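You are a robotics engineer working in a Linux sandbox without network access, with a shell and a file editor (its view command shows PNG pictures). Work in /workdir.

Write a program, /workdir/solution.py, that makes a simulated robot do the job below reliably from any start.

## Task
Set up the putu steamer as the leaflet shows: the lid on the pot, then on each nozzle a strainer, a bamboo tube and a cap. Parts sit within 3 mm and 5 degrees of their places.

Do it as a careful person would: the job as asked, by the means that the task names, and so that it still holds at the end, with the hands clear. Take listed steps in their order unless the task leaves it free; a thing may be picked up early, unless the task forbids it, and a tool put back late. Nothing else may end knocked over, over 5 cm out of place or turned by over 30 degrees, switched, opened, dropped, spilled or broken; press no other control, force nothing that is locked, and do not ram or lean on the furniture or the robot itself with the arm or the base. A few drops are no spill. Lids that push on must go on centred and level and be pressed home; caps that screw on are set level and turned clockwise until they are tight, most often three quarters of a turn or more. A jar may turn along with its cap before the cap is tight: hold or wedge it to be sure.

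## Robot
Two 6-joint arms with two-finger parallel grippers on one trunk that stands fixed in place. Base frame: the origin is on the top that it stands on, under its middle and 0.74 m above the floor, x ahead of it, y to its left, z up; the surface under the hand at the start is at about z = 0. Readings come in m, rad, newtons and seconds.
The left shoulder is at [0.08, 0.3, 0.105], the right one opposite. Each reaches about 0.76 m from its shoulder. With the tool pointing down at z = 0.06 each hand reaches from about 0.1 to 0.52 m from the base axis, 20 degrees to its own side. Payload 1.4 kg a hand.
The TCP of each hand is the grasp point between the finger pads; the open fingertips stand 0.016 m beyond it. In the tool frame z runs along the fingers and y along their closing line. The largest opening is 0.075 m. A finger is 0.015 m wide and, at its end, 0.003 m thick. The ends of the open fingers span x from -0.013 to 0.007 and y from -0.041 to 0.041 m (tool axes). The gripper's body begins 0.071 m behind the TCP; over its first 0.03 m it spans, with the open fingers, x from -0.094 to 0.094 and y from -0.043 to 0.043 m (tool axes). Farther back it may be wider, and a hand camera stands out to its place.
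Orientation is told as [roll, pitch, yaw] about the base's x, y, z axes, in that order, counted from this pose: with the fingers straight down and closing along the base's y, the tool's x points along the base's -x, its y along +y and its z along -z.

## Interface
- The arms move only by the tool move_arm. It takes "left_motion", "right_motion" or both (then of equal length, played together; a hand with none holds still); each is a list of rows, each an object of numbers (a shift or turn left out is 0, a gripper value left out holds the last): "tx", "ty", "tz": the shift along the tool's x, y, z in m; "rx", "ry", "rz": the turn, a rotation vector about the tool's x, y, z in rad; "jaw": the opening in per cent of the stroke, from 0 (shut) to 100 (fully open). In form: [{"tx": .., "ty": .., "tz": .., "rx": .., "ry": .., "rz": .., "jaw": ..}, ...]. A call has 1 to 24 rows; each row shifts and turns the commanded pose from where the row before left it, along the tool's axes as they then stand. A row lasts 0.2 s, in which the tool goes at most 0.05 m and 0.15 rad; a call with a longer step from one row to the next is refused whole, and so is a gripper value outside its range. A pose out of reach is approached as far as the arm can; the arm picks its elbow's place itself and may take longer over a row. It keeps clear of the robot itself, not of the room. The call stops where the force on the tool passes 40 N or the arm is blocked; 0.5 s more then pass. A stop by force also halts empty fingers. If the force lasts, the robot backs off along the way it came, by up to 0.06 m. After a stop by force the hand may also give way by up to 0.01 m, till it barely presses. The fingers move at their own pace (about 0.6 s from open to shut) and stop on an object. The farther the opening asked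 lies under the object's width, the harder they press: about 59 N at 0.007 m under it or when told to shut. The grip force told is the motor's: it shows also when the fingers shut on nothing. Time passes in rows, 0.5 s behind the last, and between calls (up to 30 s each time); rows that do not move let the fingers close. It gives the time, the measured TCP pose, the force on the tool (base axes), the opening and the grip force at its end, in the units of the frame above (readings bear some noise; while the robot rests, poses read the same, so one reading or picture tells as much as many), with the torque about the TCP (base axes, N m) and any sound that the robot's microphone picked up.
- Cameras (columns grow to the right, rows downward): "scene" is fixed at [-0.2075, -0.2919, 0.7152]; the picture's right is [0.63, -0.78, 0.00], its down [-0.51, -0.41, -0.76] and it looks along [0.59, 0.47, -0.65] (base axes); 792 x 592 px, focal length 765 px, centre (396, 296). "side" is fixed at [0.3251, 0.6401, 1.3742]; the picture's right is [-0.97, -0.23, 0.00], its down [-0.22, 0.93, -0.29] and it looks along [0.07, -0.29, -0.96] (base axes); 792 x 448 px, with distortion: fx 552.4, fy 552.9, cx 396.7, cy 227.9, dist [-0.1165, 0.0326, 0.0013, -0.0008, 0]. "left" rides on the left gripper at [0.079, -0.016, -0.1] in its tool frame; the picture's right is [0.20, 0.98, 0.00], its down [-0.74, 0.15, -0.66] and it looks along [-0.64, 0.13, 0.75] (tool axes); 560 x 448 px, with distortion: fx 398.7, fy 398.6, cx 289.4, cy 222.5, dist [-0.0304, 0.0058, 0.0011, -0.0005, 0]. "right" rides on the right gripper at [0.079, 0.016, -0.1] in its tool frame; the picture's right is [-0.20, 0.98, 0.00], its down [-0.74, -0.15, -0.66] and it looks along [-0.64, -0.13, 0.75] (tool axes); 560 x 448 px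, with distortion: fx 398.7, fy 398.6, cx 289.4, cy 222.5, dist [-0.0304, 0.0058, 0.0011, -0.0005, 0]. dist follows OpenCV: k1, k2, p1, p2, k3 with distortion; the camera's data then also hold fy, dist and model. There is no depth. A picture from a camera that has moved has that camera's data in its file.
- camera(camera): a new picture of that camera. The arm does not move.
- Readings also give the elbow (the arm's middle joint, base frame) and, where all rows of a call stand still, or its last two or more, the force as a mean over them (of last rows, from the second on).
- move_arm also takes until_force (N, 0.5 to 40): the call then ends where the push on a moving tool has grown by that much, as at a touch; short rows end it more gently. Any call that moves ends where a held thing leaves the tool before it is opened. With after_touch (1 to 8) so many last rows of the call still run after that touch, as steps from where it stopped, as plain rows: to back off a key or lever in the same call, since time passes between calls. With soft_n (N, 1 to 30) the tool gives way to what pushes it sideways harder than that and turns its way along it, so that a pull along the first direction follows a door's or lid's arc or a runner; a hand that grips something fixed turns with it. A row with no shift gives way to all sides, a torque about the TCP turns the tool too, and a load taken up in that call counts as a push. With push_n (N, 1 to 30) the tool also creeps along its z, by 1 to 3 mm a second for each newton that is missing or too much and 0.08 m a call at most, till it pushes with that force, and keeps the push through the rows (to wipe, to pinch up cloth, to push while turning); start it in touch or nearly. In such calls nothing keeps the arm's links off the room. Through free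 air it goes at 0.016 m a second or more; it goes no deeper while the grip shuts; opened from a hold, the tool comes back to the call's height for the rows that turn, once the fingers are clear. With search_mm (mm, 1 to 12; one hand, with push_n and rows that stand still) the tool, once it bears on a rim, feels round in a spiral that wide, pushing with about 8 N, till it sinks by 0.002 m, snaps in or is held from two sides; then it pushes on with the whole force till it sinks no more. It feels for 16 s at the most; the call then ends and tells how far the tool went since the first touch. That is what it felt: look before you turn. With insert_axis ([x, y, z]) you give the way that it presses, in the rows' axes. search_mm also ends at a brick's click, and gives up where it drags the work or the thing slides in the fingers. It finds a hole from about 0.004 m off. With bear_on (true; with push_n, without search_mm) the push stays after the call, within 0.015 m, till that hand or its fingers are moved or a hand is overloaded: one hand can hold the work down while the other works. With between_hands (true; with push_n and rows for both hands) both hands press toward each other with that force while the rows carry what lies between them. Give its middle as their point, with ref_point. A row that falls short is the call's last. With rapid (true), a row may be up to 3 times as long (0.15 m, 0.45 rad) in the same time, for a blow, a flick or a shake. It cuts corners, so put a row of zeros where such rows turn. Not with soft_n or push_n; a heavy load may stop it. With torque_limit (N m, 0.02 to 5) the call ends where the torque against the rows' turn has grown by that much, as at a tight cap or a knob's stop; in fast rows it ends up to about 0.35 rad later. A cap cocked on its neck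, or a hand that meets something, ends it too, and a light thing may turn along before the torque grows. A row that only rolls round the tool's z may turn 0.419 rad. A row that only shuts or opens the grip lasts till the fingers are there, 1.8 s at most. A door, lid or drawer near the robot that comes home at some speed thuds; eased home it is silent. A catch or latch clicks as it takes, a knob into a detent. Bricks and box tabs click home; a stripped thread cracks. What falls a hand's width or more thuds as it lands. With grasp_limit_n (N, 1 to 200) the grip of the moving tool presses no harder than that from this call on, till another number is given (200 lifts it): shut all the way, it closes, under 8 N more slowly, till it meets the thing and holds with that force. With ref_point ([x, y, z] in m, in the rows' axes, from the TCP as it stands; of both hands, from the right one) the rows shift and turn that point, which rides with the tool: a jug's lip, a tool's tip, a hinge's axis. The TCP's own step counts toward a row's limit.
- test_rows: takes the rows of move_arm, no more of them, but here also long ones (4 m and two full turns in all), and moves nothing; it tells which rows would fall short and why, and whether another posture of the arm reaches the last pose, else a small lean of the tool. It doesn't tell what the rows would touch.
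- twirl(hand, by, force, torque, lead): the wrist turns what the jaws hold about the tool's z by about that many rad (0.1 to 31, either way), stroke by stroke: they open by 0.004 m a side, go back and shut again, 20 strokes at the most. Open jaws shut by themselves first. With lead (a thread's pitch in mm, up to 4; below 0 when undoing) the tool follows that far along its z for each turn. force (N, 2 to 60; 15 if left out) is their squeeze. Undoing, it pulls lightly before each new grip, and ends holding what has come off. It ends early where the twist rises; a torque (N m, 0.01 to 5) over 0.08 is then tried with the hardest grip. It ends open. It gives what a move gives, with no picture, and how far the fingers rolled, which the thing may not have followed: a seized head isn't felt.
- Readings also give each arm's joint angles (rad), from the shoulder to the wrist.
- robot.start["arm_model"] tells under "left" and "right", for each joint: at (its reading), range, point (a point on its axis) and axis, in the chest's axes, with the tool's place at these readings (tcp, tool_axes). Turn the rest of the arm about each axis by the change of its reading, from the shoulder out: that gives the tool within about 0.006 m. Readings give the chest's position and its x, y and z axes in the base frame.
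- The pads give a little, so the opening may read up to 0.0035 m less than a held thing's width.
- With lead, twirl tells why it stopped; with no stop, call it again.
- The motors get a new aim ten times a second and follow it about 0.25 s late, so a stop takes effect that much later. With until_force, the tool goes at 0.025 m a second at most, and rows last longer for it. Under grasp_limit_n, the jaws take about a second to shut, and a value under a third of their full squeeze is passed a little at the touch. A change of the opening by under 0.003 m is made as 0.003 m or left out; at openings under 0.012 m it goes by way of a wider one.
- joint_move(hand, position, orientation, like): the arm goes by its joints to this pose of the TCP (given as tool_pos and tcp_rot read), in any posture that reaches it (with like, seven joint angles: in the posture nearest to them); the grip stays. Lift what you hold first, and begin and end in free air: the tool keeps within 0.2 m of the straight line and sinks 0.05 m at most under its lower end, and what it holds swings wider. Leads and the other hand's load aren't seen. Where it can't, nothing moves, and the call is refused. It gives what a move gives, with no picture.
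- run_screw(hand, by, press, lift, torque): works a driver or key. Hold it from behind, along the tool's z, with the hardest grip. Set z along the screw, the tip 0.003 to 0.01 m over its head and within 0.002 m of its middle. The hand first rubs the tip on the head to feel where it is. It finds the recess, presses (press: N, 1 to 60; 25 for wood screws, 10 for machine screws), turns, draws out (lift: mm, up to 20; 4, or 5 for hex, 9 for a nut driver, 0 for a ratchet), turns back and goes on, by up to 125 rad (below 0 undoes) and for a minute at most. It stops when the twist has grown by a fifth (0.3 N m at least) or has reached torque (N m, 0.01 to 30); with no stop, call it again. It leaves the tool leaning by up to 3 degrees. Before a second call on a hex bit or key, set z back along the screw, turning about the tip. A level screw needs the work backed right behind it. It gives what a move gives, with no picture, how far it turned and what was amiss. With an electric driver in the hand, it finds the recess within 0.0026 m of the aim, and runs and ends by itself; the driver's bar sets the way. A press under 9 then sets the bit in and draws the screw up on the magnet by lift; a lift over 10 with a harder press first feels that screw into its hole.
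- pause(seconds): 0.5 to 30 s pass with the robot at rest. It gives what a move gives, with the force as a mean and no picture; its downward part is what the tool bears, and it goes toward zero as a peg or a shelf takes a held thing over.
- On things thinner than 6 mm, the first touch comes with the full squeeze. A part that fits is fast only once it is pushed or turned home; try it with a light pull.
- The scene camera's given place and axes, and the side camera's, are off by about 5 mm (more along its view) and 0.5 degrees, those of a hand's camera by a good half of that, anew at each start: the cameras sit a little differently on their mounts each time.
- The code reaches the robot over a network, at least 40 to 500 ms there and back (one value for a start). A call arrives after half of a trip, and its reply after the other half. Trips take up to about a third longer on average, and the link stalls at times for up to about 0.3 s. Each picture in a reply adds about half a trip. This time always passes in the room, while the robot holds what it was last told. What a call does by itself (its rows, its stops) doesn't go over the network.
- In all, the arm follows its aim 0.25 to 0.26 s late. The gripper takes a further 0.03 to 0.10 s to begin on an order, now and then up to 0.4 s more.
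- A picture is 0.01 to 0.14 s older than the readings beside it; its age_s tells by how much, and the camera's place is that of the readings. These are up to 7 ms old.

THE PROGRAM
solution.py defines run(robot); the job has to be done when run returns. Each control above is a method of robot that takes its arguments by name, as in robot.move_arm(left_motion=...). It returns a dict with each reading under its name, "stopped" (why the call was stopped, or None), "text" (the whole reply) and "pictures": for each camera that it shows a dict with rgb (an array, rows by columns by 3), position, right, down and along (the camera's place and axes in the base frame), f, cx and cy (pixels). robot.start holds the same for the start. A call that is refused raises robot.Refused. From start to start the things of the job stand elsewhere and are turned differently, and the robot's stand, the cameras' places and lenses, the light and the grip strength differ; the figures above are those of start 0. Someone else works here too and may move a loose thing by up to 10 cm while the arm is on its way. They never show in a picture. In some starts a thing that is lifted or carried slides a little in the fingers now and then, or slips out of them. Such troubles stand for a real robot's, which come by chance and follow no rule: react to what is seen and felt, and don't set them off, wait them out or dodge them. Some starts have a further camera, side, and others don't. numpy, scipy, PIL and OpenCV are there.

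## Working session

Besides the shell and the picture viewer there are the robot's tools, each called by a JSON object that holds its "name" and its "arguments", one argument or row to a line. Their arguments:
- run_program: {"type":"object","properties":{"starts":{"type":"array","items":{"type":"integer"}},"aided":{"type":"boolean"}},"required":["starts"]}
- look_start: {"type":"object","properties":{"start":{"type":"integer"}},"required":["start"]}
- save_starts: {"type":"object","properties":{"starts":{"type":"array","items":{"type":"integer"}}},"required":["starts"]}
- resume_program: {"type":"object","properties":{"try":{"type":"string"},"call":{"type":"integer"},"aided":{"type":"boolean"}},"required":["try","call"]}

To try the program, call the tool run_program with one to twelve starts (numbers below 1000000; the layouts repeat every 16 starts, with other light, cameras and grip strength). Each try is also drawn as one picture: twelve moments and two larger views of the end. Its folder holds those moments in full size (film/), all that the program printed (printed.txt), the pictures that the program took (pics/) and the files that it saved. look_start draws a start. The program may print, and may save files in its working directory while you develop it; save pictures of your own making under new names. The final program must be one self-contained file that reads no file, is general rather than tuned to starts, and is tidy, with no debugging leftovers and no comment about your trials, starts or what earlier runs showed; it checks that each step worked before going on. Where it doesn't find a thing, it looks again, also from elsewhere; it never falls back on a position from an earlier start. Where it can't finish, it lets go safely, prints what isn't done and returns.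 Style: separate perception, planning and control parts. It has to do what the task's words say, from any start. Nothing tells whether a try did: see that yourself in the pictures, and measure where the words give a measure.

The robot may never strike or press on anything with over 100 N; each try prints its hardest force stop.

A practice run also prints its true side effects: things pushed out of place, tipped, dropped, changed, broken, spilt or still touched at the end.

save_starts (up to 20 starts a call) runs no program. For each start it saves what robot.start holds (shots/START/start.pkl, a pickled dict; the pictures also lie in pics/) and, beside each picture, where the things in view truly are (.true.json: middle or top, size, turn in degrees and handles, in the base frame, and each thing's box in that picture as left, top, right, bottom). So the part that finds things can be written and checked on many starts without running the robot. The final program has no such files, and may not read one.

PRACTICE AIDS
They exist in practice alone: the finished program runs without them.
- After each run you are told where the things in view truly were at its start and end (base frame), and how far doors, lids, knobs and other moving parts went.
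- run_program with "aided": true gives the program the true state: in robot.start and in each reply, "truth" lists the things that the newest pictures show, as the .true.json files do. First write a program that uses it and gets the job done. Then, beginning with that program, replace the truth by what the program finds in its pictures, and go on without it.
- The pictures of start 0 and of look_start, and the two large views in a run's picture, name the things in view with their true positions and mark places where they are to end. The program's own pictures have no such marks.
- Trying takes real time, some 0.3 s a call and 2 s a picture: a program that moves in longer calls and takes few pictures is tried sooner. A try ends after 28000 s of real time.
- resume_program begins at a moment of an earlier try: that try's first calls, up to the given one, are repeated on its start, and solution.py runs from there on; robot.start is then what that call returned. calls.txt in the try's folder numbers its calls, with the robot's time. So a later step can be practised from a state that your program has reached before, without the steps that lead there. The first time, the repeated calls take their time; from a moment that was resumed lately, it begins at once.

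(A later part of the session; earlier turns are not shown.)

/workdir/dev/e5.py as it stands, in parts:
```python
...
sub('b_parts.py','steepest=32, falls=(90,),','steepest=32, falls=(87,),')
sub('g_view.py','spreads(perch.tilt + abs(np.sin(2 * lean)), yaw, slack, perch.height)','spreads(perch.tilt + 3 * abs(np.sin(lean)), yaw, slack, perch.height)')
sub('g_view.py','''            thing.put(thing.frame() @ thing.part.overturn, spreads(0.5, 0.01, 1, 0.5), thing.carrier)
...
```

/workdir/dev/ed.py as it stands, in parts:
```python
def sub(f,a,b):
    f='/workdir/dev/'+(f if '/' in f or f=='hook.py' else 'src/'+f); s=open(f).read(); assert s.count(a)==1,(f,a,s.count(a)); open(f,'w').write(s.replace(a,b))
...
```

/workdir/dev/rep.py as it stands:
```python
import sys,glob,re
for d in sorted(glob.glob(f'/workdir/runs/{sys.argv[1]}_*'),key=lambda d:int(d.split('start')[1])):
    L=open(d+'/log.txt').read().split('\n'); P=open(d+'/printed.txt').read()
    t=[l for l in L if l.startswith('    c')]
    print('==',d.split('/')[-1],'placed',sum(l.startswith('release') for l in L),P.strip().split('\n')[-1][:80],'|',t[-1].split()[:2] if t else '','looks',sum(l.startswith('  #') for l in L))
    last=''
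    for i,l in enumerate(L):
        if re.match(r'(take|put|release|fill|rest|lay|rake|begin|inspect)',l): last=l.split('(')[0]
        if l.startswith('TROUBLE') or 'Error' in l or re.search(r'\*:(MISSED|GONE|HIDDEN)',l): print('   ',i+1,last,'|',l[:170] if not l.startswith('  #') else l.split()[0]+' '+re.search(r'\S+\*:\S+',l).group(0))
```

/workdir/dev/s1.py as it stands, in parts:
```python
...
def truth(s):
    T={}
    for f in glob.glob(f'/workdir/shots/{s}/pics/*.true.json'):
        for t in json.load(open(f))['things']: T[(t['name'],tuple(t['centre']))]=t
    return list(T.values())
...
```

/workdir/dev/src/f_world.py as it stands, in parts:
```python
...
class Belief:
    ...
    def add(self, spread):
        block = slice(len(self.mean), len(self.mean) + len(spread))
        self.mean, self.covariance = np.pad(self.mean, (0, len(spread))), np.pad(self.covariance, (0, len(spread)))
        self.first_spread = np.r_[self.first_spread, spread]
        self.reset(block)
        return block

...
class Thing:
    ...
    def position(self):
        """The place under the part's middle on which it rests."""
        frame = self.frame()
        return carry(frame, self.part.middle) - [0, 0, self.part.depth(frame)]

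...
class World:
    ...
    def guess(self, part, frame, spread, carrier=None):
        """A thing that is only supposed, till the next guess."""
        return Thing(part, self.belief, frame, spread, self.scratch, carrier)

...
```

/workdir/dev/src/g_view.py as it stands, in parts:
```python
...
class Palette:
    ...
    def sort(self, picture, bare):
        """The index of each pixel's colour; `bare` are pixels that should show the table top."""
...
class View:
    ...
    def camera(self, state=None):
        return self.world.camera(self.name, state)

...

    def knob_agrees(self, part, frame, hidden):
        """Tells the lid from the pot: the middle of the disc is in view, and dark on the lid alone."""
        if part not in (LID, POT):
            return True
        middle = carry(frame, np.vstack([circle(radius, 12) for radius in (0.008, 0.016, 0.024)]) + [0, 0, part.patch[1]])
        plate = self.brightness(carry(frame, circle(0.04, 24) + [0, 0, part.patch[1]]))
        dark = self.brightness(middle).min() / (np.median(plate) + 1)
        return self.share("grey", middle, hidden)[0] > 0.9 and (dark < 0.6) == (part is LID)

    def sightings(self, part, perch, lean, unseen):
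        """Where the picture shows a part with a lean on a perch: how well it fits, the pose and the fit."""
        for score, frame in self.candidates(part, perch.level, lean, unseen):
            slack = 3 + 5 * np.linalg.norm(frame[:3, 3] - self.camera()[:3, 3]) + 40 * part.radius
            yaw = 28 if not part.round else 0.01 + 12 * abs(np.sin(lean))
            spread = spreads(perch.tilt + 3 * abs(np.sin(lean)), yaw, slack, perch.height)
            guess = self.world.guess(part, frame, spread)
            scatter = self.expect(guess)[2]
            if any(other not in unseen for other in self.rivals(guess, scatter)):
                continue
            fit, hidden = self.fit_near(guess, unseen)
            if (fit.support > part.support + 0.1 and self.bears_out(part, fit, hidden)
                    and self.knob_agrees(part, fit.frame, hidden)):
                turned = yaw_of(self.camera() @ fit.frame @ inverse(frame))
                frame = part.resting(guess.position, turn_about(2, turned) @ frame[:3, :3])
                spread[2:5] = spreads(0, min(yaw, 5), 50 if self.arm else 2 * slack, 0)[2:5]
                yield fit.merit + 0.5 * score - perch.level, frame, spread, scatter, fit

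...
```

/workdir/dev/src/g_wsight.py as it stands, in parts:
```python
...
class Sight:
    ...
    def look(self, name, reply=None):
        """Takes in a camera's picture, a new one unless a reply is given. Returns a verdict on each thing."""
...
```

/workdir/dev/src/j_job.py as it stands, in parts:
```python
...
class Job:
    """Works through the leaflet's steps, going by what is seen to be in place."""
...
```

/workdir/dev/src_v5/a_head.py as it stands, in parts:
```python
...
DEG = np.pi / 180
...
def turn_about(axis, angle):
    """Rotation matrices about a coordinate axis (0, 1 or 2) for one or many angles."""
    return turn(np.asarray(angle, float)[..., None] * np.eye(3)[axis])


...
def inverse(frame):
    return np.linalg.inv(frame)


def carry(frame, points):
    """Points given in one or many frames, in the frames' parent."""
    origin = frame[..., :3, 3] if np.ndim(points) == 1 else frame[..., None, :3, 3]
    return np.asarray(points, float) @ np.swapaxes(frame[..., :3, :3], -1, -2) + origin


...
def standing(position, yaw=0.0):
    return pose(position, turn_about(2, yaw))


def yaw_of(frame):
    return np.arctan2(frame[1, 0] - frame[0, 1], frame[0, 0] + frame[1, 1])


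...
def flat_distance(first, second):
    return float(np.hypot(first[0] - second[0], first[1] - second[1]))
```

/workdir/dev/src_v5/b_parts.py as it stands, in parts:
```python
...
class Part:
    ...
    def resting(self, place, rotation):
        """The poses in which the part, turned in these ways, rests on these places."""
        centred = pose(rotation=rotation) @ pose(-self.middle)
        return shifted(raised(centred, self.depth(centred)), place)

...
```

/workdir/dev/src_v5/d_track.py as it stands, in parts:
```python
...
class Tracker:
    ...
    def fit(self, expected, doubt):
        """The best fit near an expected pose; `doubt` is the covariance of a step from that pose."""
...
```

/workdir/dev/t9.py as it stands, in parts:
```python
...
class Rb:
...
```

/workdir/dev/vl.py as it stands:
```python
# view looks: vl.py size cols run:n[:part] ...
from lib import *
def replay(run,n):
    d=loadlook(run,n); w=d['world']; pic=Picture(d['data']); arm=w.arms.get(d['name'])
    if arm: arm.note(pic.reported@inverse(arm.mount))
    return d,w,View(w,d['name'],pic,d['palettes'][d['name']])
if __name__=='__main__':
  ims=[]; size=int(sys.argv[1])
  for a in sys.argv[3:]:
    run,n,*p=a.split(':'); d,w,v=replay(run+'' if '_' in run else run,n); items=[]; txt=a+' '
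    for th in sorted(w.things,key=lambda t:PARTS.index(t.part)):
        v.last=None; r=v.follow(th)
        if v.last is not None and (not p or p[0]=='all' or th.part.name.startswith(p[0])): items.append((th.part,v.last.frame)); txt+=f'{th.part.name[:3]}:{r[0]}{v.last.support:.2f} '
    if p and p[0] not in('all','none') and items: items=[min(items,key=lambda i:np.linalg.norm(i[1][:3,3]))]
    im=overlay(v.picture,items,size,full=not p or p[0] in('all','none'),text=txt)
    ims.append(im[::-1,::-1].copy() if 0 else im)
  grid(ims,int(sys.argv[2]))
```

{"name": "run_program", "arguments": {
  "starts": [27,43],
  "aided": true
}}

```text
start 27: the program ran to its end; ended at 531 s after 312 calls; force stops 0; side effects: none; picture: runs/022_start27/film.png
truly, at the start (base frame, m): putu pot middle [0.338, 0.129, 0.038], turned -135.0 degrees; nozzle lid middle [0.588, 0.252, 0.019], turned -138.0 degrees; brass strainer middle [0.138, 0.199, 0.007], turned 21.0 degrees; bamboo tube middle [0.28, 0.291, 0.04], turned -35.0 degrees; wooden cap middle [0.305, -0.153, 0.015], turned 67.0 degrees; brass strainer middle [0.3, 0.397, 0.007], turned -16.0 degrees; bamboo tube middle [0.249, -0.041, 0.04], turned 157.0 degrees; wooden cap middle [0.085, 0.114, 0.015], turned -33.0 degrees; brass strainer middle [0.473, 0.409, 0.007], turned -39.0 degrees; bamboo tube middle [0.419, -0.029, 0.04], turned -169.0 degrees; wooden cap middle [0.13, -0.102, 0.015], turned 152.0 degrees; steamer leaflet middle [0.548, -0.144, 0.133], turned -133.0 degrees
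truly, at the end (base frame, m): putu pot middle [0.386, 0.108, 0.038], turned -134.0 degrees; nozzle lid middle [0.385, 0.109, 0.086], turned -174.0 degrees; bamboo tube middle [0.329, 0.134, 0.118], turned -69.0 degrees; wooden cap middle [0.393, 0.047, 0.165], turned 92.0 degrees; bamboo tube middle [0.436, 0.146, 0.118], turned -166.0 degrees; wooden cap middle [0.329, 0.134, 0.165], turned -25.0 degrees; bamboo tube middle [0.393, 0.048, 0.118], turned -145.0 degrees; wooden cap middle [0.437, 0.146, 0.165], turned -148.0 degrees; steamer leaflet middle [0.548, -0.144, 0.133], turned -133.0 degrees
Setback: the left camera doesn't see the things where it should
The steamer is set up.

start 43: the program ran to its end; ended at 576 s after 301 calls; force stops 0; side effects: none; picture: runs/022_start43/film.png
truly, at the start (base frame, m): putu pot middle [0.338, 0.129, 0.038], turned -135.0 degrees; nozzle lid middle [0.588, 0.252, 0.019], turned -138.0 degrees; brass strainer middle [0.138, 0.199, 0.007], turned 21.0 degrees; bamboo tube middle [0.28, 0.291, 0.04], turned -35.0 degrees; wooden cap middle [0.305, -0.153, 0.015], turned 67.0 degrees; brass strainer middle [0.3, 0.397, 0.007], turned -16.0 degrees; bamboo tube middle [0.249, -0.041, 0.04], turned 157.0 degrees; wooden cap middle [0.085, 0.114, 0.015], turned -33.0 degrees; brass strainer middle [0.473, 0.409, 0.007], turned -39.0 degrees; bamboo tube middle [0.419, -0.029, 0.04], turned -169.0 degrees; wooden cap middle [0.13, -0.102, 0.015], turned 152.0 degrees; steamer leaflet middle [0.548, -0.144, 0.133], turned -133.0 degrees
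truly, at the end (base frame, m): putu pot middle [0.338, 0.129, 0.038], turned -135.0 degrees; nozzle lid middle [0.337, 0.129, 0.086], turned -162.0 degrees; bamboo tube middle [0.277, 0.141, 0.118], turned -81.0 degrees; wooden cap middle [0.358, 0.069, 0.165], turned 92.0 degrees; bamboo tube middle [0.357, 0.07, 0.118], turned -177.0 degrees; wooden cap middle [0.278, 0.142, 0.165], turned -32.0 degrees; bamboo tube middle [0.379, 0.175, 0.118], turned -158.0 degrees; wooden cap middle [0.38, 0.174, 0.165], turned -126.0 degrees; steamer leaflet middle [0.548, -0.144, 0.133], turned -133.0 degrees
Setback: the left camera doesn't see the things where it should
Setback: the cap isn't where it was
The steamer is set up.
```

```bash
cd /workdir/dev; python rep.py 022; grep -n -E "pot|TROUBLE|INJ" ../runs/022_start27/log.txt | head -30 | cut -c1-200; echo; n=$(grep -n "TROUBLE the cap" ../runs/022_start43/log.txt | cut -d: -f1); sed -n "$((n-10)),$((n+12))p" ../runs/022_start43/log.txt | cut -c1-220
```

```text
== 022_start27 placed 10 The steamer is set up. | ['c310', '530s'] looks 127
    23 begin  | TROUBLE the left camera doesn't see the things where it should
== 022_start43 placed 10 The steamer is set up. | ['c299', '575s'] looks 132
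    23 begin  | TROUBLE the left camera doesn't see the things where it should
    324 take cap[0.133 -0.103 0.000]  | TROUBLE the cap isn't where it was
2:  #1 scene c0 2.0s NEW:pot[0.34 0.13 0.00][2 -1 -1] NEW:tub[0.26 -0.04 0.00][11 -3 0] NEW:tub[0.30 0.28 0.00][16 -11 0] NEW:cap[0.09 0.12 0.00][7 2 0] NEW:str[0.14 0.20 0.00][6 -3 -0]
3:  #2 side c0 1.6s pot:0.83[2 -1 -1] tub:0.64[11 -3 0] tub:0.75[16 -11 0] NEW:tub[0.42 -0.03 0.00][1 1 0] NEW:cap[0.13 -0.10 0.00][-2 2 0] NEW:cap[0.30 -0.15 0.00][-1 1 0] NEW:str[0.30 0.40 0.00][0 3
7:  #5 left c2 2.1s pot:HIDDEN0.31 tub:MISSED0.53 tub:MISSED0.59x32 str:0.82s19[3 4 -0] str:1.00[3 3 -0] NEW:lid[0.59 0.26 -0.00][3 3 -0] NEW:tub[0.28 0.29 -0.00][3 3 -0] DEL:tub[0.30 0.28 0.00]
10:INJECTED CORRUPTION
11:  #6 left c5 1.4s lid:GONE0.18 pot:HIDDEN0.39 tub:GONE0.17 str:0.53x17[21 -4 -0] str:GONE0.04 DEL:str[0.49 0.39 0.00] DEL:lid[0.60 0.23 -0.00] DEL:tub[0.29 0.29 -0.00]
17:  #9 scene c11 1.8s pot:0.84[2 -1 -1] tub:0.88[11 -3 0] cap:0.86[7 2 0] str:0.93[6 -3 -0] NEW:lid[0.60 0.26 0.00][8 4 -1] NEW:tub[0.28 0.29 0.00][4 1 0]
18:  #10 side c12 1.5s lid:0.73[8 4 -1] pot:0.81[2 -1 -1] tub:0.70[11 -3 0] tub:0.70[1 1 0] cap:0.72[-2 2 0] cap:0.61[14 -4 0] str:0.85[17 -3 -0] NEW:str[0.49 0.40 0.00][19 -5 -0]
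20:  #11 left c14 2.7s lid:HIDDEN0.15 pot:MISSED0.13 pot:MISSED0.15 tub:MISSED0.29 tub:MISSED0.29 tub:MISSED0.67 tub:MISSED0.67 cap:GONE0.27 DEL:cap[0.32 -0.16 0.00]
22:  #13 side c16 1.6s NEW:lid[0.59 0.25 0.00][4 -4 -1] NEW:pot[0.34 0.12 0.00][-2 -5 -1] NEW:tub[0.28 0.29 0.00][-4 1 0] NEW:tub[0.42 -0.03 0.00][1 1 0] NEW:str[0.47 0.41 0.00][-1 3 -0] NEW:str[0.30 
23:TROUBLE the left camera doesn't see the things where it should
25:  #14 left c17 0.7s pot:1.00[10 -4 -0] tub:0.84[8 -6 -0] NEW:cap[0.31 -0.16 -0.00][3 -3 -0]
26:  #15 scene c18 1.2s pot:0.82[2 -4 -0] tub:0.87[11 1 0] tub:0.87[-4 1 0] cap:0.81[7 2 0] str:0.93[6 -3 -0]
27:  #16 side c19 1.0s lid:0.73[4 -4 -1] pot:0.78[1 3 -0] tub:0.70[-4 1 0] tub:0.65[0 1 -0] str:0.83[6 -3 -0] str:0.90[-1 3 -0] str:0.89[0 3 -0]
29:  #17 left c21 1.2s lid:0.71[-5 -2 -0] pot:HIDDEN0.26 tub:0.80[-5 2 -0] str:1.00[-3 -0 -1] str:0.90s19[-3 3 -0]
30:  #18 scene c22 1.0s lid:0.75[-1 1 -0] pot:GONE0.13 tub:0.89[11 1 0] tub:0.89[-0 1 -0] cap:0.82[7 2 0] cap:0.78[1 1 0] str:0.91[6 -3 -0] NEW:pot[0.32 0.12 0.00][-62 16 -1] DEL:pot[0.34 0.13 -0.00]
35:  #21 left c27 0.6s pot:0.83[0 2 -0] tub:0.80[1 0 -0] cap:HIDDEN0.64 cap:0.70[1 -0 -0]
38:  #23 side c29 1.1s lid:0.72[0 1 -1] pot:0.90x24[1 2 -0] tub:0.73x18[0 -0 0] tub:0.58[3 -0 -0] cap:0.67[1 1 0] cap:0.69[2 1 0] str:0.81[-0 0 -1] str:0.93[-0 0 -0]
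51:  #27 scene c41 0.4s lid*:0.81[1 1 -1]t1 pot:0.82x16[2 1 -1] tub:0.81[3 1 -0] cap:0.80[2 1 -0] str:0.91[2 0 -0] str:1.00[1 1 -1] str:1.00[1 0 -0]
52:  #28 side c42 0.4s lid*:0.68[1 0 -1]t1 pot:0.92[2 1 -1] tub:0.62[2 0 -0] tub:0.75x29[1 -0 0] tub:0.63[3 -1 -0] cap:0.59[2 0 -0] cap:0.63[1 0 -0] cap:0.73[2 1 0] str:0.89[1 -0 -1] str:0.86[1 -0 -0]

    c241 463s l m1 at[355.5 72.3 182.2] t30 err[0.2 -0.5 2.3] F[0 0 1] gap28.2 
    c242 465s l m8 at[349.4 77.8 213.9] t31 err[0.4 0.2 0.1] F[-0 1 -1] gap28.2 
  #105 left c243 0.3s cap:0.84[2 -1 -0]
      miss [0.6 -0.8 -0.2] lean 0.0
fill cap (cpu 81)
  #106 scene c244 0.4s lid:0.96[3 -1 -0] tub:0.81[3 -1 -0] tub:0.75[3 -2 -0] tub:0.73[3 -0 -0] cap:0.74[3 -1 0] cap:0.81[2 -0 -0]
  #107 side c245 0.3s lid:0.95[3 -1 -0] tub:0.74[3 -1 -0] tub:0.60x29[3 0 -0] cap:0.75[3 -1 0]
take cap[0.133 -0.103 0.000] (cpu 84)
    c246 474s l m17 at[134.7 -88.5 68.0] t30 err[2.3 0.4 0.5] F[-0 1 0] gap40.0 
  #108 left c247 0.3s cap:GONE0.01 NEW:cap[0.05 -0.15 -0.00][3 -1 -0] DEL:cap[0.13 -0.10 0.00]
TROUBLE the cap isn't where it was
recover (cpu 85)
    c248 478s l m10 at[134.2 -74.6 117.0] t30 err[1.0 -0.6 -4.5] F[-1 -0 -1] gap40.0 
  #109 left c249 0.2s cap:0.86[4 -2 0]
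  #110 scene c250 0.3s lid:0.98[4 -1 -0] tub:0.77x22[4 -2 -0] cap:0.75[3 -1 0] cap:0.84[4 -1 -0]
  #111 side c251 0.3s lid:0.95[4 -0 -0] tub:0.56x19[4 -1 -0] tub:0.65[4 1 -0] cap:0.89[2 1 -0]
fill cap (cpu 85)
  #112 scene c252 0.3s lid:0.98[4 -0 -1] tub:0.77[4 -1 -0] cap:0.72[3 -1 0] cap:0.84[4 -1 -0]
  #113 side c253 0.2s lid:0.95[4 0 -1] tub:0.56[4 -1 -0] tub:0.65[4 1 -0] cap:0.87[2 1 -0]
take cap[0.056 -0.154 -0.000] (cpu 88)
    c254 486s l m9 at[64.4 -141.4 68.3] t25 err[3.7 1.0 0.5] F[-0 2 0] gap40.0 
  #114 left c255 0.2s cap:0.88[4 -1 0]
    c256 488s l m4 at[62.4 -141.2 67.8] t25 err[2.9 0.7 0.2] F[0 1 1] gap40.0 
```

```bash
cd /workdir/dev; sed -n 24,37p ../runs/022_start27/log.txt | cut -c1-330; python vl.py 520 3 022.27:15:all 022.27:18:all 022.27:19:all
```

```text
recover (cpu 19)
  #14 left c17 0.7s pot:1.00[10 -4 -0] tub:0.84[8 -6 -0] NEW:cap[0.31 -0.16 -0.00][3 -3 -0]
  #15 scene c18 1.2s pot:0.82[2 -4 -0] tub:0.87[11 1 0] tub:0.87[-4 1 0] cap:0.81[7 2 0] str:0.93[6 -3 -0]
  #16 side c19 1.0s lid:0.73[4 -4 -1] pot:0.78[1 3 -0] tub:0.70[-4 1 0] tub:0.65[0 1 -0] str:0.83[6 -3 -0] str:0.90[-1 3 -0] str:0.89[0 3 -0]
    c20 45s l m18 at[266.7 242.5 134.9] t4 err[1.4 0.1 0.4] F[1 -0 0] gap74.9 
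  #17 left c21 1.2s lid:0.71[-5 -2 -0] pot:HIDDEN0.26 tub:0.80[-5 2 -0] str:1.00[-3 -0 -1] str:0.90s19[-3 3 -0]
  #18 scene c22 1.0s lid:0.75[-1 1 -0] pot:GONE0.13 tub:0.89[11 1 0] tub:0.89[-0 1 -0] cap:0.82[7 2 0] cap:0.78[1 1 0] str:0.91[6 -3 -0] NEW:pot[0.32 0.12 0.00][-62 16 -1] DEL:pot[0.34 0.13 -0.00]
  #19 side c23 0.7s lid:0.69[-1 0 -1] tub:0.70[11 1 0] tub:0.80[-1 -0 -0] tub:0.58[1 -1 -0] cap:0.63x18[-1 0 0] str:0.81[-2 0 -0] str:0.86[-1 0 -0] NEW:cap[0.13 -0.10 0.00][2 2 0]
    c24 54s l m16 at[96.1 106.3 128.2] t-4 err[2.8 -1.0 -1.0] F[1 -0 -0] gap74.9 
  #20 left c25 0.4s tub:0.93[1 2 -0] cap:0.84[2 3 -0] cap:HIDDEN0.94 str:0.93s19[2 2 -0]
    c26 59s l m14 at[211.1 166.7 189.5] t25 err[-0.7 0.8 -0.5] F[0 -0 0] gap74.9 
  #21 left c27 0.6s pot:0.83[0 2 -0] tub:0.80[1 0 -0] cap:HIDDEN0.64 cap:0.70[1 -0 -0]
fill lid (cpu 29)
  #22 scene c28 0.5s tub:0.83[2 0 -0] tub:0.86[1 -0 -0] cap:0.81[2 0 -0] str:0.91[1 -0 -0]
```

View /workdir/v/a.png

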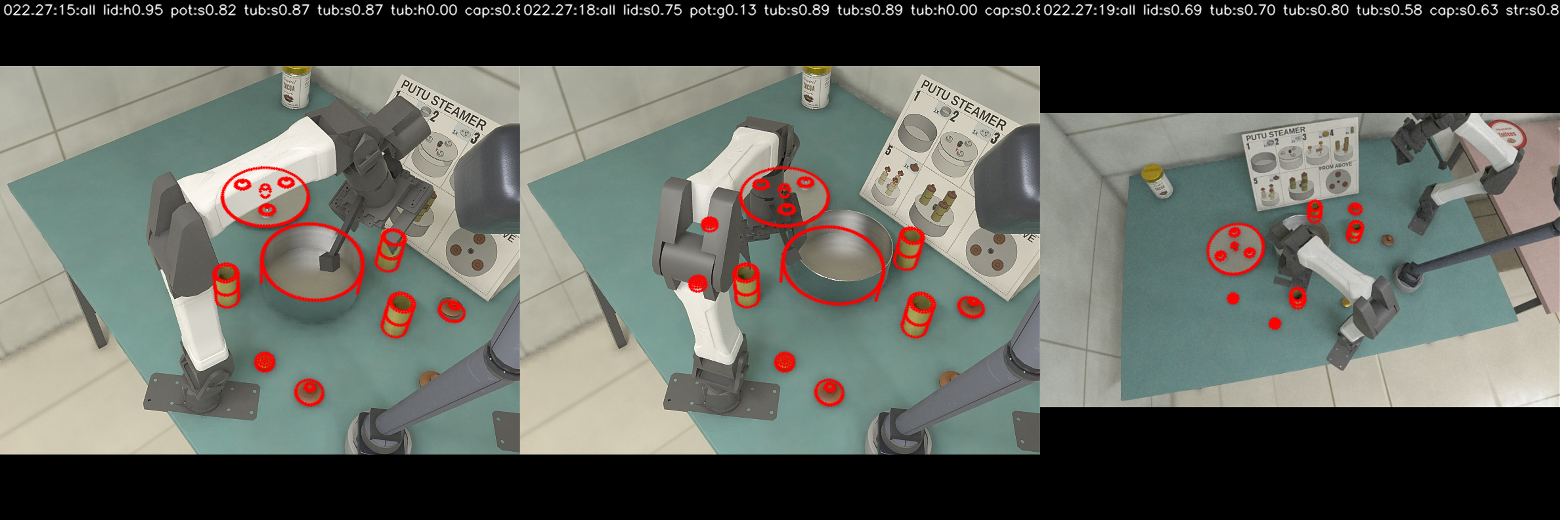

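```bash
cd /workdir/dev; cat > t19.py <<'EOF'
# errors of first sightings by the fixed cameras
from t10 import *
E={}
for s in sorted(map(int,os.listdir('/workdir/shots'))):
    for name in ('scene','side'):
        j=Job(Rb(s)); j.sight.leaflet_merit=1
        if name not in j.world.fixed: continue
        for t in truth(s):
            if t['name'] not in NAME: j.world.leaflet=standing([*t['centre'][:2],0],t['yaw']*DEG)
        j.sight.look(name,j.robot.start)
        for th in j.world.things:
            e=min(flat_distance(th.position,t['centre']) for t in truth(s) if NAME.get(t['name']) is th.part)
            E.setdefault((name,th.part.name),[]).append(e*1e3)
for k,v in sorted(E.items()): print(k,len(v),np.percentile(v,[50,90]).round(1),np.sort(v)[-3:].round())
EOF
export OMP_NUM_THREADS=1 OPENBLAS_NUM_THREADS=1; (python t19.py > /tmp/before.txt 2>&1 &); sleep 6; python - <<'EOF'
from ed import *
sub('g_view.py','''                turned = yaw_of(self.camera() @ fit.frame @ inverse(frame))
                frame = part.resting(guess.position, turn_about(2, turned) @ frame[:3, :3])
''','''                turned = yaw_of(self.camera() @ fit.frame @ inverse(frame))
                place = self.sighted(carry(fit.frame, part.middle), carry(frame, part.middle)[2])
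                frame = part.resting([*place[:2], guess.position[2]], turn_about(2, turned) @ frame[:3, :3])
''')
sub('g_view.py','''    def knob_agrees(''','''    def sighted(self, point, height):
        """The place at a height in the room that lies in line with a point in the camera's frame."""
        eye, ray = self.camera()[:3, 3], self.camera()[:3, :3] @ point
        return eye + ray * (height - eye[2]) / ray[2]

    def knob_agrees(''')
EOF
python t19.py > /tmp/after.txt 2>&1; sleep 5; paste /tmp/before.txt /tmp/after.txt
```

```text
('scene', 'cap') 91 [10.6 18. ] [22. 27. 28.]	('scene', 'cap') 91 [10.6 19.1] [28. 29. 32.]
('scene', 'lid') 30 [13.  22.3] [31. 34. 42.]	('scene', 'lid') 30 [ 9.7 19. ] [21. 24. 25.]
('scene', 'pot') 26 [11.7 20.4] [21. 24. 26.]	('scene', 'pot') 26 [10.3 16.7] [17. 19. 23.]
('scene', 'strainer') 88 [10.9 18.6] [21. 24. 25.]	('scene', 'strainer') 88 [ 9.5 17.7] [22. 23. 24.]
('scene', 'tube') 95 [11.  20.2] [26. 27. 32.]	('scene', 'tube') 94 [10.2 17. ] [25. 26. 29.]
('side', 'cap') 97 [ 6.1 10.4] [14. 14. 15.]	('side', 'cap') 97 [ 6.3 10.6] [13. 13. 15.]
('side', 'lid') 30 [ 7.8 14.2] [15. 16. 17.]	('side', 'lid') 30 [6.2 9.5] [10. 10. 15.]
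('side', 'pot') 23 [ 9.8 17.4] [17. 24. 25.]	('side', 'pot') 23 [ 6.2 11. ] [11. 11. 14.]
('side', 'strainer') 60 [5.5 9.5] [10. 11. 11.]	('side', 'strainer') 60 [5.8 8.8] [ 9. 10. 12.]
('side', 'tube') 101 [ 6.1 13. ] [14. 15. 21.]	('side', 'tube') 102 [ 5.4 10.4] [12. 14. 16.]
```

```bash
cd /workdir/dev; cat src/c_arm.py; awk 'length>120{print FILENAME":"FNR": "length}' src/*.py; python -m pyflakes --version 2>/dev/null; python - <<'EOF'
import ast,re,glob
src=''.join(open(f).read() for f in sorted(glob.glob('src/*.py')))
t=ast.parse(src); names=set()
for n in ast.walk(t):
    if isinstance(n,(ast.FunctionDef,ast.ClassDef)): names.add(n.name)
    if isinstance(n,ast.Name) and isinstance(n.ctx,ast.Store): names.add(n.id)
    if isinstance(n,ast.Attribute) and isinstance(n.ctx,ast.Store): names.add(n.attr)
    if isinstance(n,ast.arg): names.add(n.arg)
print([n for n in names if len(re.findall(r'\b'+n+r'\b',src))<2])
# locals that are never read, and locals that shadow module names
top={n.name for n in t.body if isinstance(n,(ast.FunctionDef,ast.ClassDef))}
for f in ast.walk(t):
    if isinstance(f,ast.FunctionDef):
        st={n.id for n in ast.walk(f) if isinstance(n,ast.Name) and isinstance(n.ctx,ast.Store)}|{a.arg for a in f.args.args}
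        ld={n.id for n in ast.walk(f) if isinstance(n,ast.Name) and isinstance(n.ctx,ast.Load)}
        if st-ld-{'_','self'}: print('unused',f.name,st-ld-{'_','self'})
        if st&top: print('shadow',f.name,st&top)
EOF
```

```text
# ======================================================================================================
# Model of the arms
# ======================================================================================================

FULL_OPENING = 0.075
TOOL_DOWN = np.diag([-1.0, 1.0, -1.0])


def tool_rotation(heading, tilt):
    """The tool leaning from straight down towards a heading, with its closing line level."""
    return turn_about(2, heading) @ turn_about(1, -np.asarray(tilt, float)) @ TOOL_DOWN


def beads(first, last, count):
    """Spheres (x, y, z, radius) in a row from one to another, given in mm."""
    return MM * np.linspace(first, last, count)


FINGER_BEADS = np.vstack([  # x, outwards from the pad, z, radius
    beads((5.5, 1.5, 14.5, 1.5), (-11.5, 1.5, 14.5, 1.5), 3),
    beads((5, 2.5, 6, 2.5), (-14, 2.5, 6, 2.5), 3),
    beads((4, 3.5, -4, 3.5), (-17, 3.5, -4, 3.5), 3),
    beads((2, 5, -15, 5), (-22, 5, -15, 5), 3),
    beads((0, 8, -27, 7.5), (-32, 8, -27, 7.5), 3),
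    beads((-2, 11, -40, 10), (-50, 11, -40, 10), 4),
    beads((-5, 14, -55, 13), (-73, 14, -55, 13), 4)])
FINGER_CORNERS = MM * np.array([(7, 0, 16), (7, 3, 16), (-11, 0, 16), (-11, 3, 16), (7, 2, -60), (7, 23, -50),
                                (7, 24, -62), (-66, 2, -60), (-66, 24, -60)])
FINGER_EDGES = np.array([  # the outline of the open left hand's fingers for its own camera, in mm
    [(8.9, -39.5, 8.3), (9.8, -43.0, -14.8)], [(10.0, -44.6, -19.8), (11.4, -55.5, -48.8)],
    [(-12.1, -36.7, 4.6), (-48.4, -38.3, -46.6)], [(8.8, -36.8, 11.1), (8.8, -38.8, 11.1)],
    [(5.7, -36.3, 11.2), (-7.3, -36.8, 10.8)], [(5.9, 41.7, 8.9), (6.5, 45.2, -14.1)],
    [(6.6, 47.7, -19.1), (7.1, 59.0, -48.0)], [(-14.9, 37.6, 5.2), (-44.0, 37.5, -35.8)],
    [(5.8, 39.1, 15.9), (5.7, 41.1, 16.0)]])
PALM = Solid(MM * np.array(list(itertools.product((-94, 10), (-60, 60), (-66, -90)))))
MOTOR_BEADS = np.vstack([beads((x, -32, -77, 18), (x, 32, -77, 18), 3) for x in (-8, -44, -79)]
                        + [beads((-44, 0, -110, 36), (-44, 0, -166, 36), 3)])
STAND_BEADS = np.vstack([beads((0, 0, 15, 55), (0, 0, 60, 50), 2), beads((-10, 0, 100, 30), (-153, 5, 540, 30), 13),
                         beads((-155, 5, 590, 35), (-158, 5, 680, 45), 3),
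                         beads((-112, -20, 655, 62), (-112, 60, 655, 62), 2)]
                        + [beads((x, y - 85, -12, 24), (x, y + 85, -12, 24), 7) for x in (45, 75) for y in (300, -300)])


class ArmModel:
    """Kinematics and outline of one arm. Joint angles are the six that move, from the shoulder on."""

    LOW = np.array([-2.583, -1.536, 0.035, -1.536, 0.035, -2.059])
    HIGH = np.array([3.019, 2.059, 3.054, 1.536, 3.107, 2.059])
    STRAIGHT = np.array([0, 0, 0, 0, np.pi / 2, 0])
    UPPER_ARM, FOREARM, ELBOW_BEND = 0.264, np.hypot(0.06, 0.245), np.arctan2(0.06, 0.245)
    PIVOTS = np.array([(0, 0, 0), (0.02, 0, 0), (0.02, 0, 0.264), (-0.04, 0, 0.509), (-0.04, 0, 0.583),
                       (-0.04, 0, 0.583)])
    WRIST_TO_TOOL = np.array([0.044, 0, 0.1663])
    MASSES = (0, 1.3, 0.9, 0.45, 0.35, 0.55)
    CENTRES = ((0, 0, 0), (0.02, 0, 0.13), (-0.03, 0, 0.385), (-0.04, 0, 0.56), (-0.04, 0, 0.59), (-0.035, 0, 0.66))

    def __init__(self, side):
        self.side, self.sign = side, 1 if side == "left" else -1
        self.origin = np.array([0.06, 0.3 * self.sign, 0.105])
        self.axes = np.array([(0, 0, -self.sign), (0, 1, 0), (0, 1, 0), (0, 1, 0), (-self.sign, 0, 0),
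                              (0, 0, -self.sign)], float)
        camera = (87, -16 * self.sign, -110)
        self.hand_beads = np.vstack([MOTOR_BEADS, beads((0, -5 * self.sign, -110, 7), (*camera, 7), 5)[:-1],
                                     beads((*camera, 14), (*camera, 14), 1)])
        self.link_beads = [beads((0, 0, -85, 42), (15, 0, 0, 45), 3),
                           beads((20, 0, 55, 36), (20, 0, 210, 36), 4),
                           np.vstack([beads((20, 0, 264, 50), (-35, 0, 310, 46), 2),
                                      beads((-40, 0, 365, 33), (-40, 0, 465, 33), 3)]),
                           beads((-40, 0, 509, 42), (-100, 0, 580, 42), 3)]

    def links(self, joints):
        """How each of the six links has moved from where it is in the straight, upright arm."""
        turns = turn((np.asarray(joints) - self.STRAIGHT)[..., None] * self.axes)
        moves = pose(self.PIVOTS - np.einsum("...jab,jb->...ja", turns, self.PIVOTS), turns)
        frames = [pose(self.origin)]
        for joint in range(6):
            frames.append(frames[-1] @ moves[..., joint, :, :])
        return frames[1:]

    def tool(self, joints):
        return self.links(joints)[5] @ pose(self.PIVOTS[5] + self.WRIST_TO_TOOL)

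    def solve(self, tool):
        """Joint angles for one or many tool poses, with the elbow up; NaN where out of reach."""
        wrist = carry(tool, -self.WRIST_TO_TOOL) - self.origin
        swing = np.arctan2(wrist[..., 1], wrist[..., 0])
        local = turn_about(2, -swing) @ tool[..., :3, :3]
        yaw = np.arcsin(np.clip(local[..., 1, 2], -1, 1))
        pitch = np.arctan2(local[..., 0, 2], local[..., 2, 2]) % (2 * np.pi)
        out = np.hypot(wrist[..., 0], wrist[..., 1]) - 0.02 - 0.074 * np.sin(pitch)
        up = wrist[..., 2] - 0.074 * np.cos(pitch)
        cosine = (out ** 2 + up ** 2 - self.UPPER_ARM ** 2 - self.FOREARM ** 2) / (2 * self.UPPER_ARM * self.FOREARM)
        bend = np.arccos(np.where(np.abs(cosine) <= 1, cosine, np.nan))
        shoulder = np.arctan2(out, up) - np.arctan2(self.FOREARM * np.sin(bend),
                                                    self.UPPER_ARM + self.FOREARM * np.cos(bend))
        elbow = bend + self.ELBOW_BEND
        rest = turn_about(0, yaw) @ turn_about(1, -pitch) @ local
        return np.stack([-self.sign * swing, shoulder, elbow, pitch - shoulder - elbow, np.pi / 2 + self.sign * yaw,
                         -self.sign * np.arctan2(rest[..., 1, 0], rest[..., 0, 0])], axis=-1)

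    def leeway(self, joints):
        """How far the joints are from their stops and from postures in which the arm steers badly."""
        low = np.maximum(self.LOW, [-2.3, -0.9, self.ELBOW_BEND + 0.1, -9, 0.4, -9])
        high = np.minimum(self.HIGH, [2.3, 9, 2.95, 9, np.pi - 0.4, 9])
        wrist = carry(self.links(joints)[4], self.PIVOTS[4]) - self.origin
        swing = -self.sign * joints[..., 0]
        out = wrist[..., 0] * np.cos(swing) + wrist[..., 1] * np.sin(swing)
        return np.nan_to_num(np.minimum(np.minimum(joints - low, high - joints).min(axis=-1), 5 * (out - 0.08)), nan=-1)

    def torques(self, joints, load):
        """The joints' torques from the arm's weight and a mass at the tool."""
        frames = self.links(joints)
        mass, moment, torques = load, load * carry(frames[5], self.PIVOTS[5] + self.WRIST_TO_TOOL), []
        for joint in range(5, -1, -1):
            frame = frames[joint]
            mass, moment = mass + self.MASSES[joint], moment + self.MASSES[joint] * carry(frame, self.CENTRES[joint])
            twist = np.cross(moment - mass * carry(frame, self.PIVOTS[joint]), [0, 0, -9.81])
            torques.insert(0, (twist * (frame[..., :3, :3] @ self.axes[joint])).sum(axis=-1))
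        return np.stack(torques, axis=-1)

    def finger_beads(self, opening):
        return np.vstack([(FINGER_BEADS + [0, opening / 2, 0, 0]) * [1, side, 1, 1] for side in (1, -1)])

    def fingers(self, opening):
        return [Solid((FINGER_CORNERS + [0, opening / 2, 0]) * [1, side, 1]) for side in (1, -1)]

    def outline(self, joints, opening):
        """Spheres that cover the fingers, the rest of the hand and the links: centres and radii."""
        frames = self.links(joints)
        groups = [(self.tool(joints), np.vstack([self.finger_beads(opening), self.hand_beads]))]
        groups += list(zip(frames, self.link_beads))
        return (np.concatenate([carry(frame, spheres[:, :3]) for frame, spheres in groups], axis=-2),
                np.concatenate([spheres[:, 3] for _, spheres in groups]))
src/b_parts.py:190: 121
src/b_parts.py:194: 123
src/g_view.py:174: 122
src/g_view.py:255: 128
src/g_view.py:268: 122
src/g_view.py:296: 133
src/g_view.py:302: 123
src/g_view.py:307: 132
src/h_plan.py:120: 121
src/h_plan.py:163: 123
src/h_plan.py:207: 121
src/h_plan.py:219: 125
src/h_plan.py:224: 122
src/h_plan.py:368: 126
src/h_plan.py:378: 124
src/j_job.py:97: 123
src/j_job.py:113: 127
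src/j_job.py:140: 124
src/j_job.py:250: 124
src/j_job.py:496: 125
[]
shadow dark_blobs {'across'}
unused outline {'eye'}
unused tools {'part'}
shadow onward_plan {'turn'}
```

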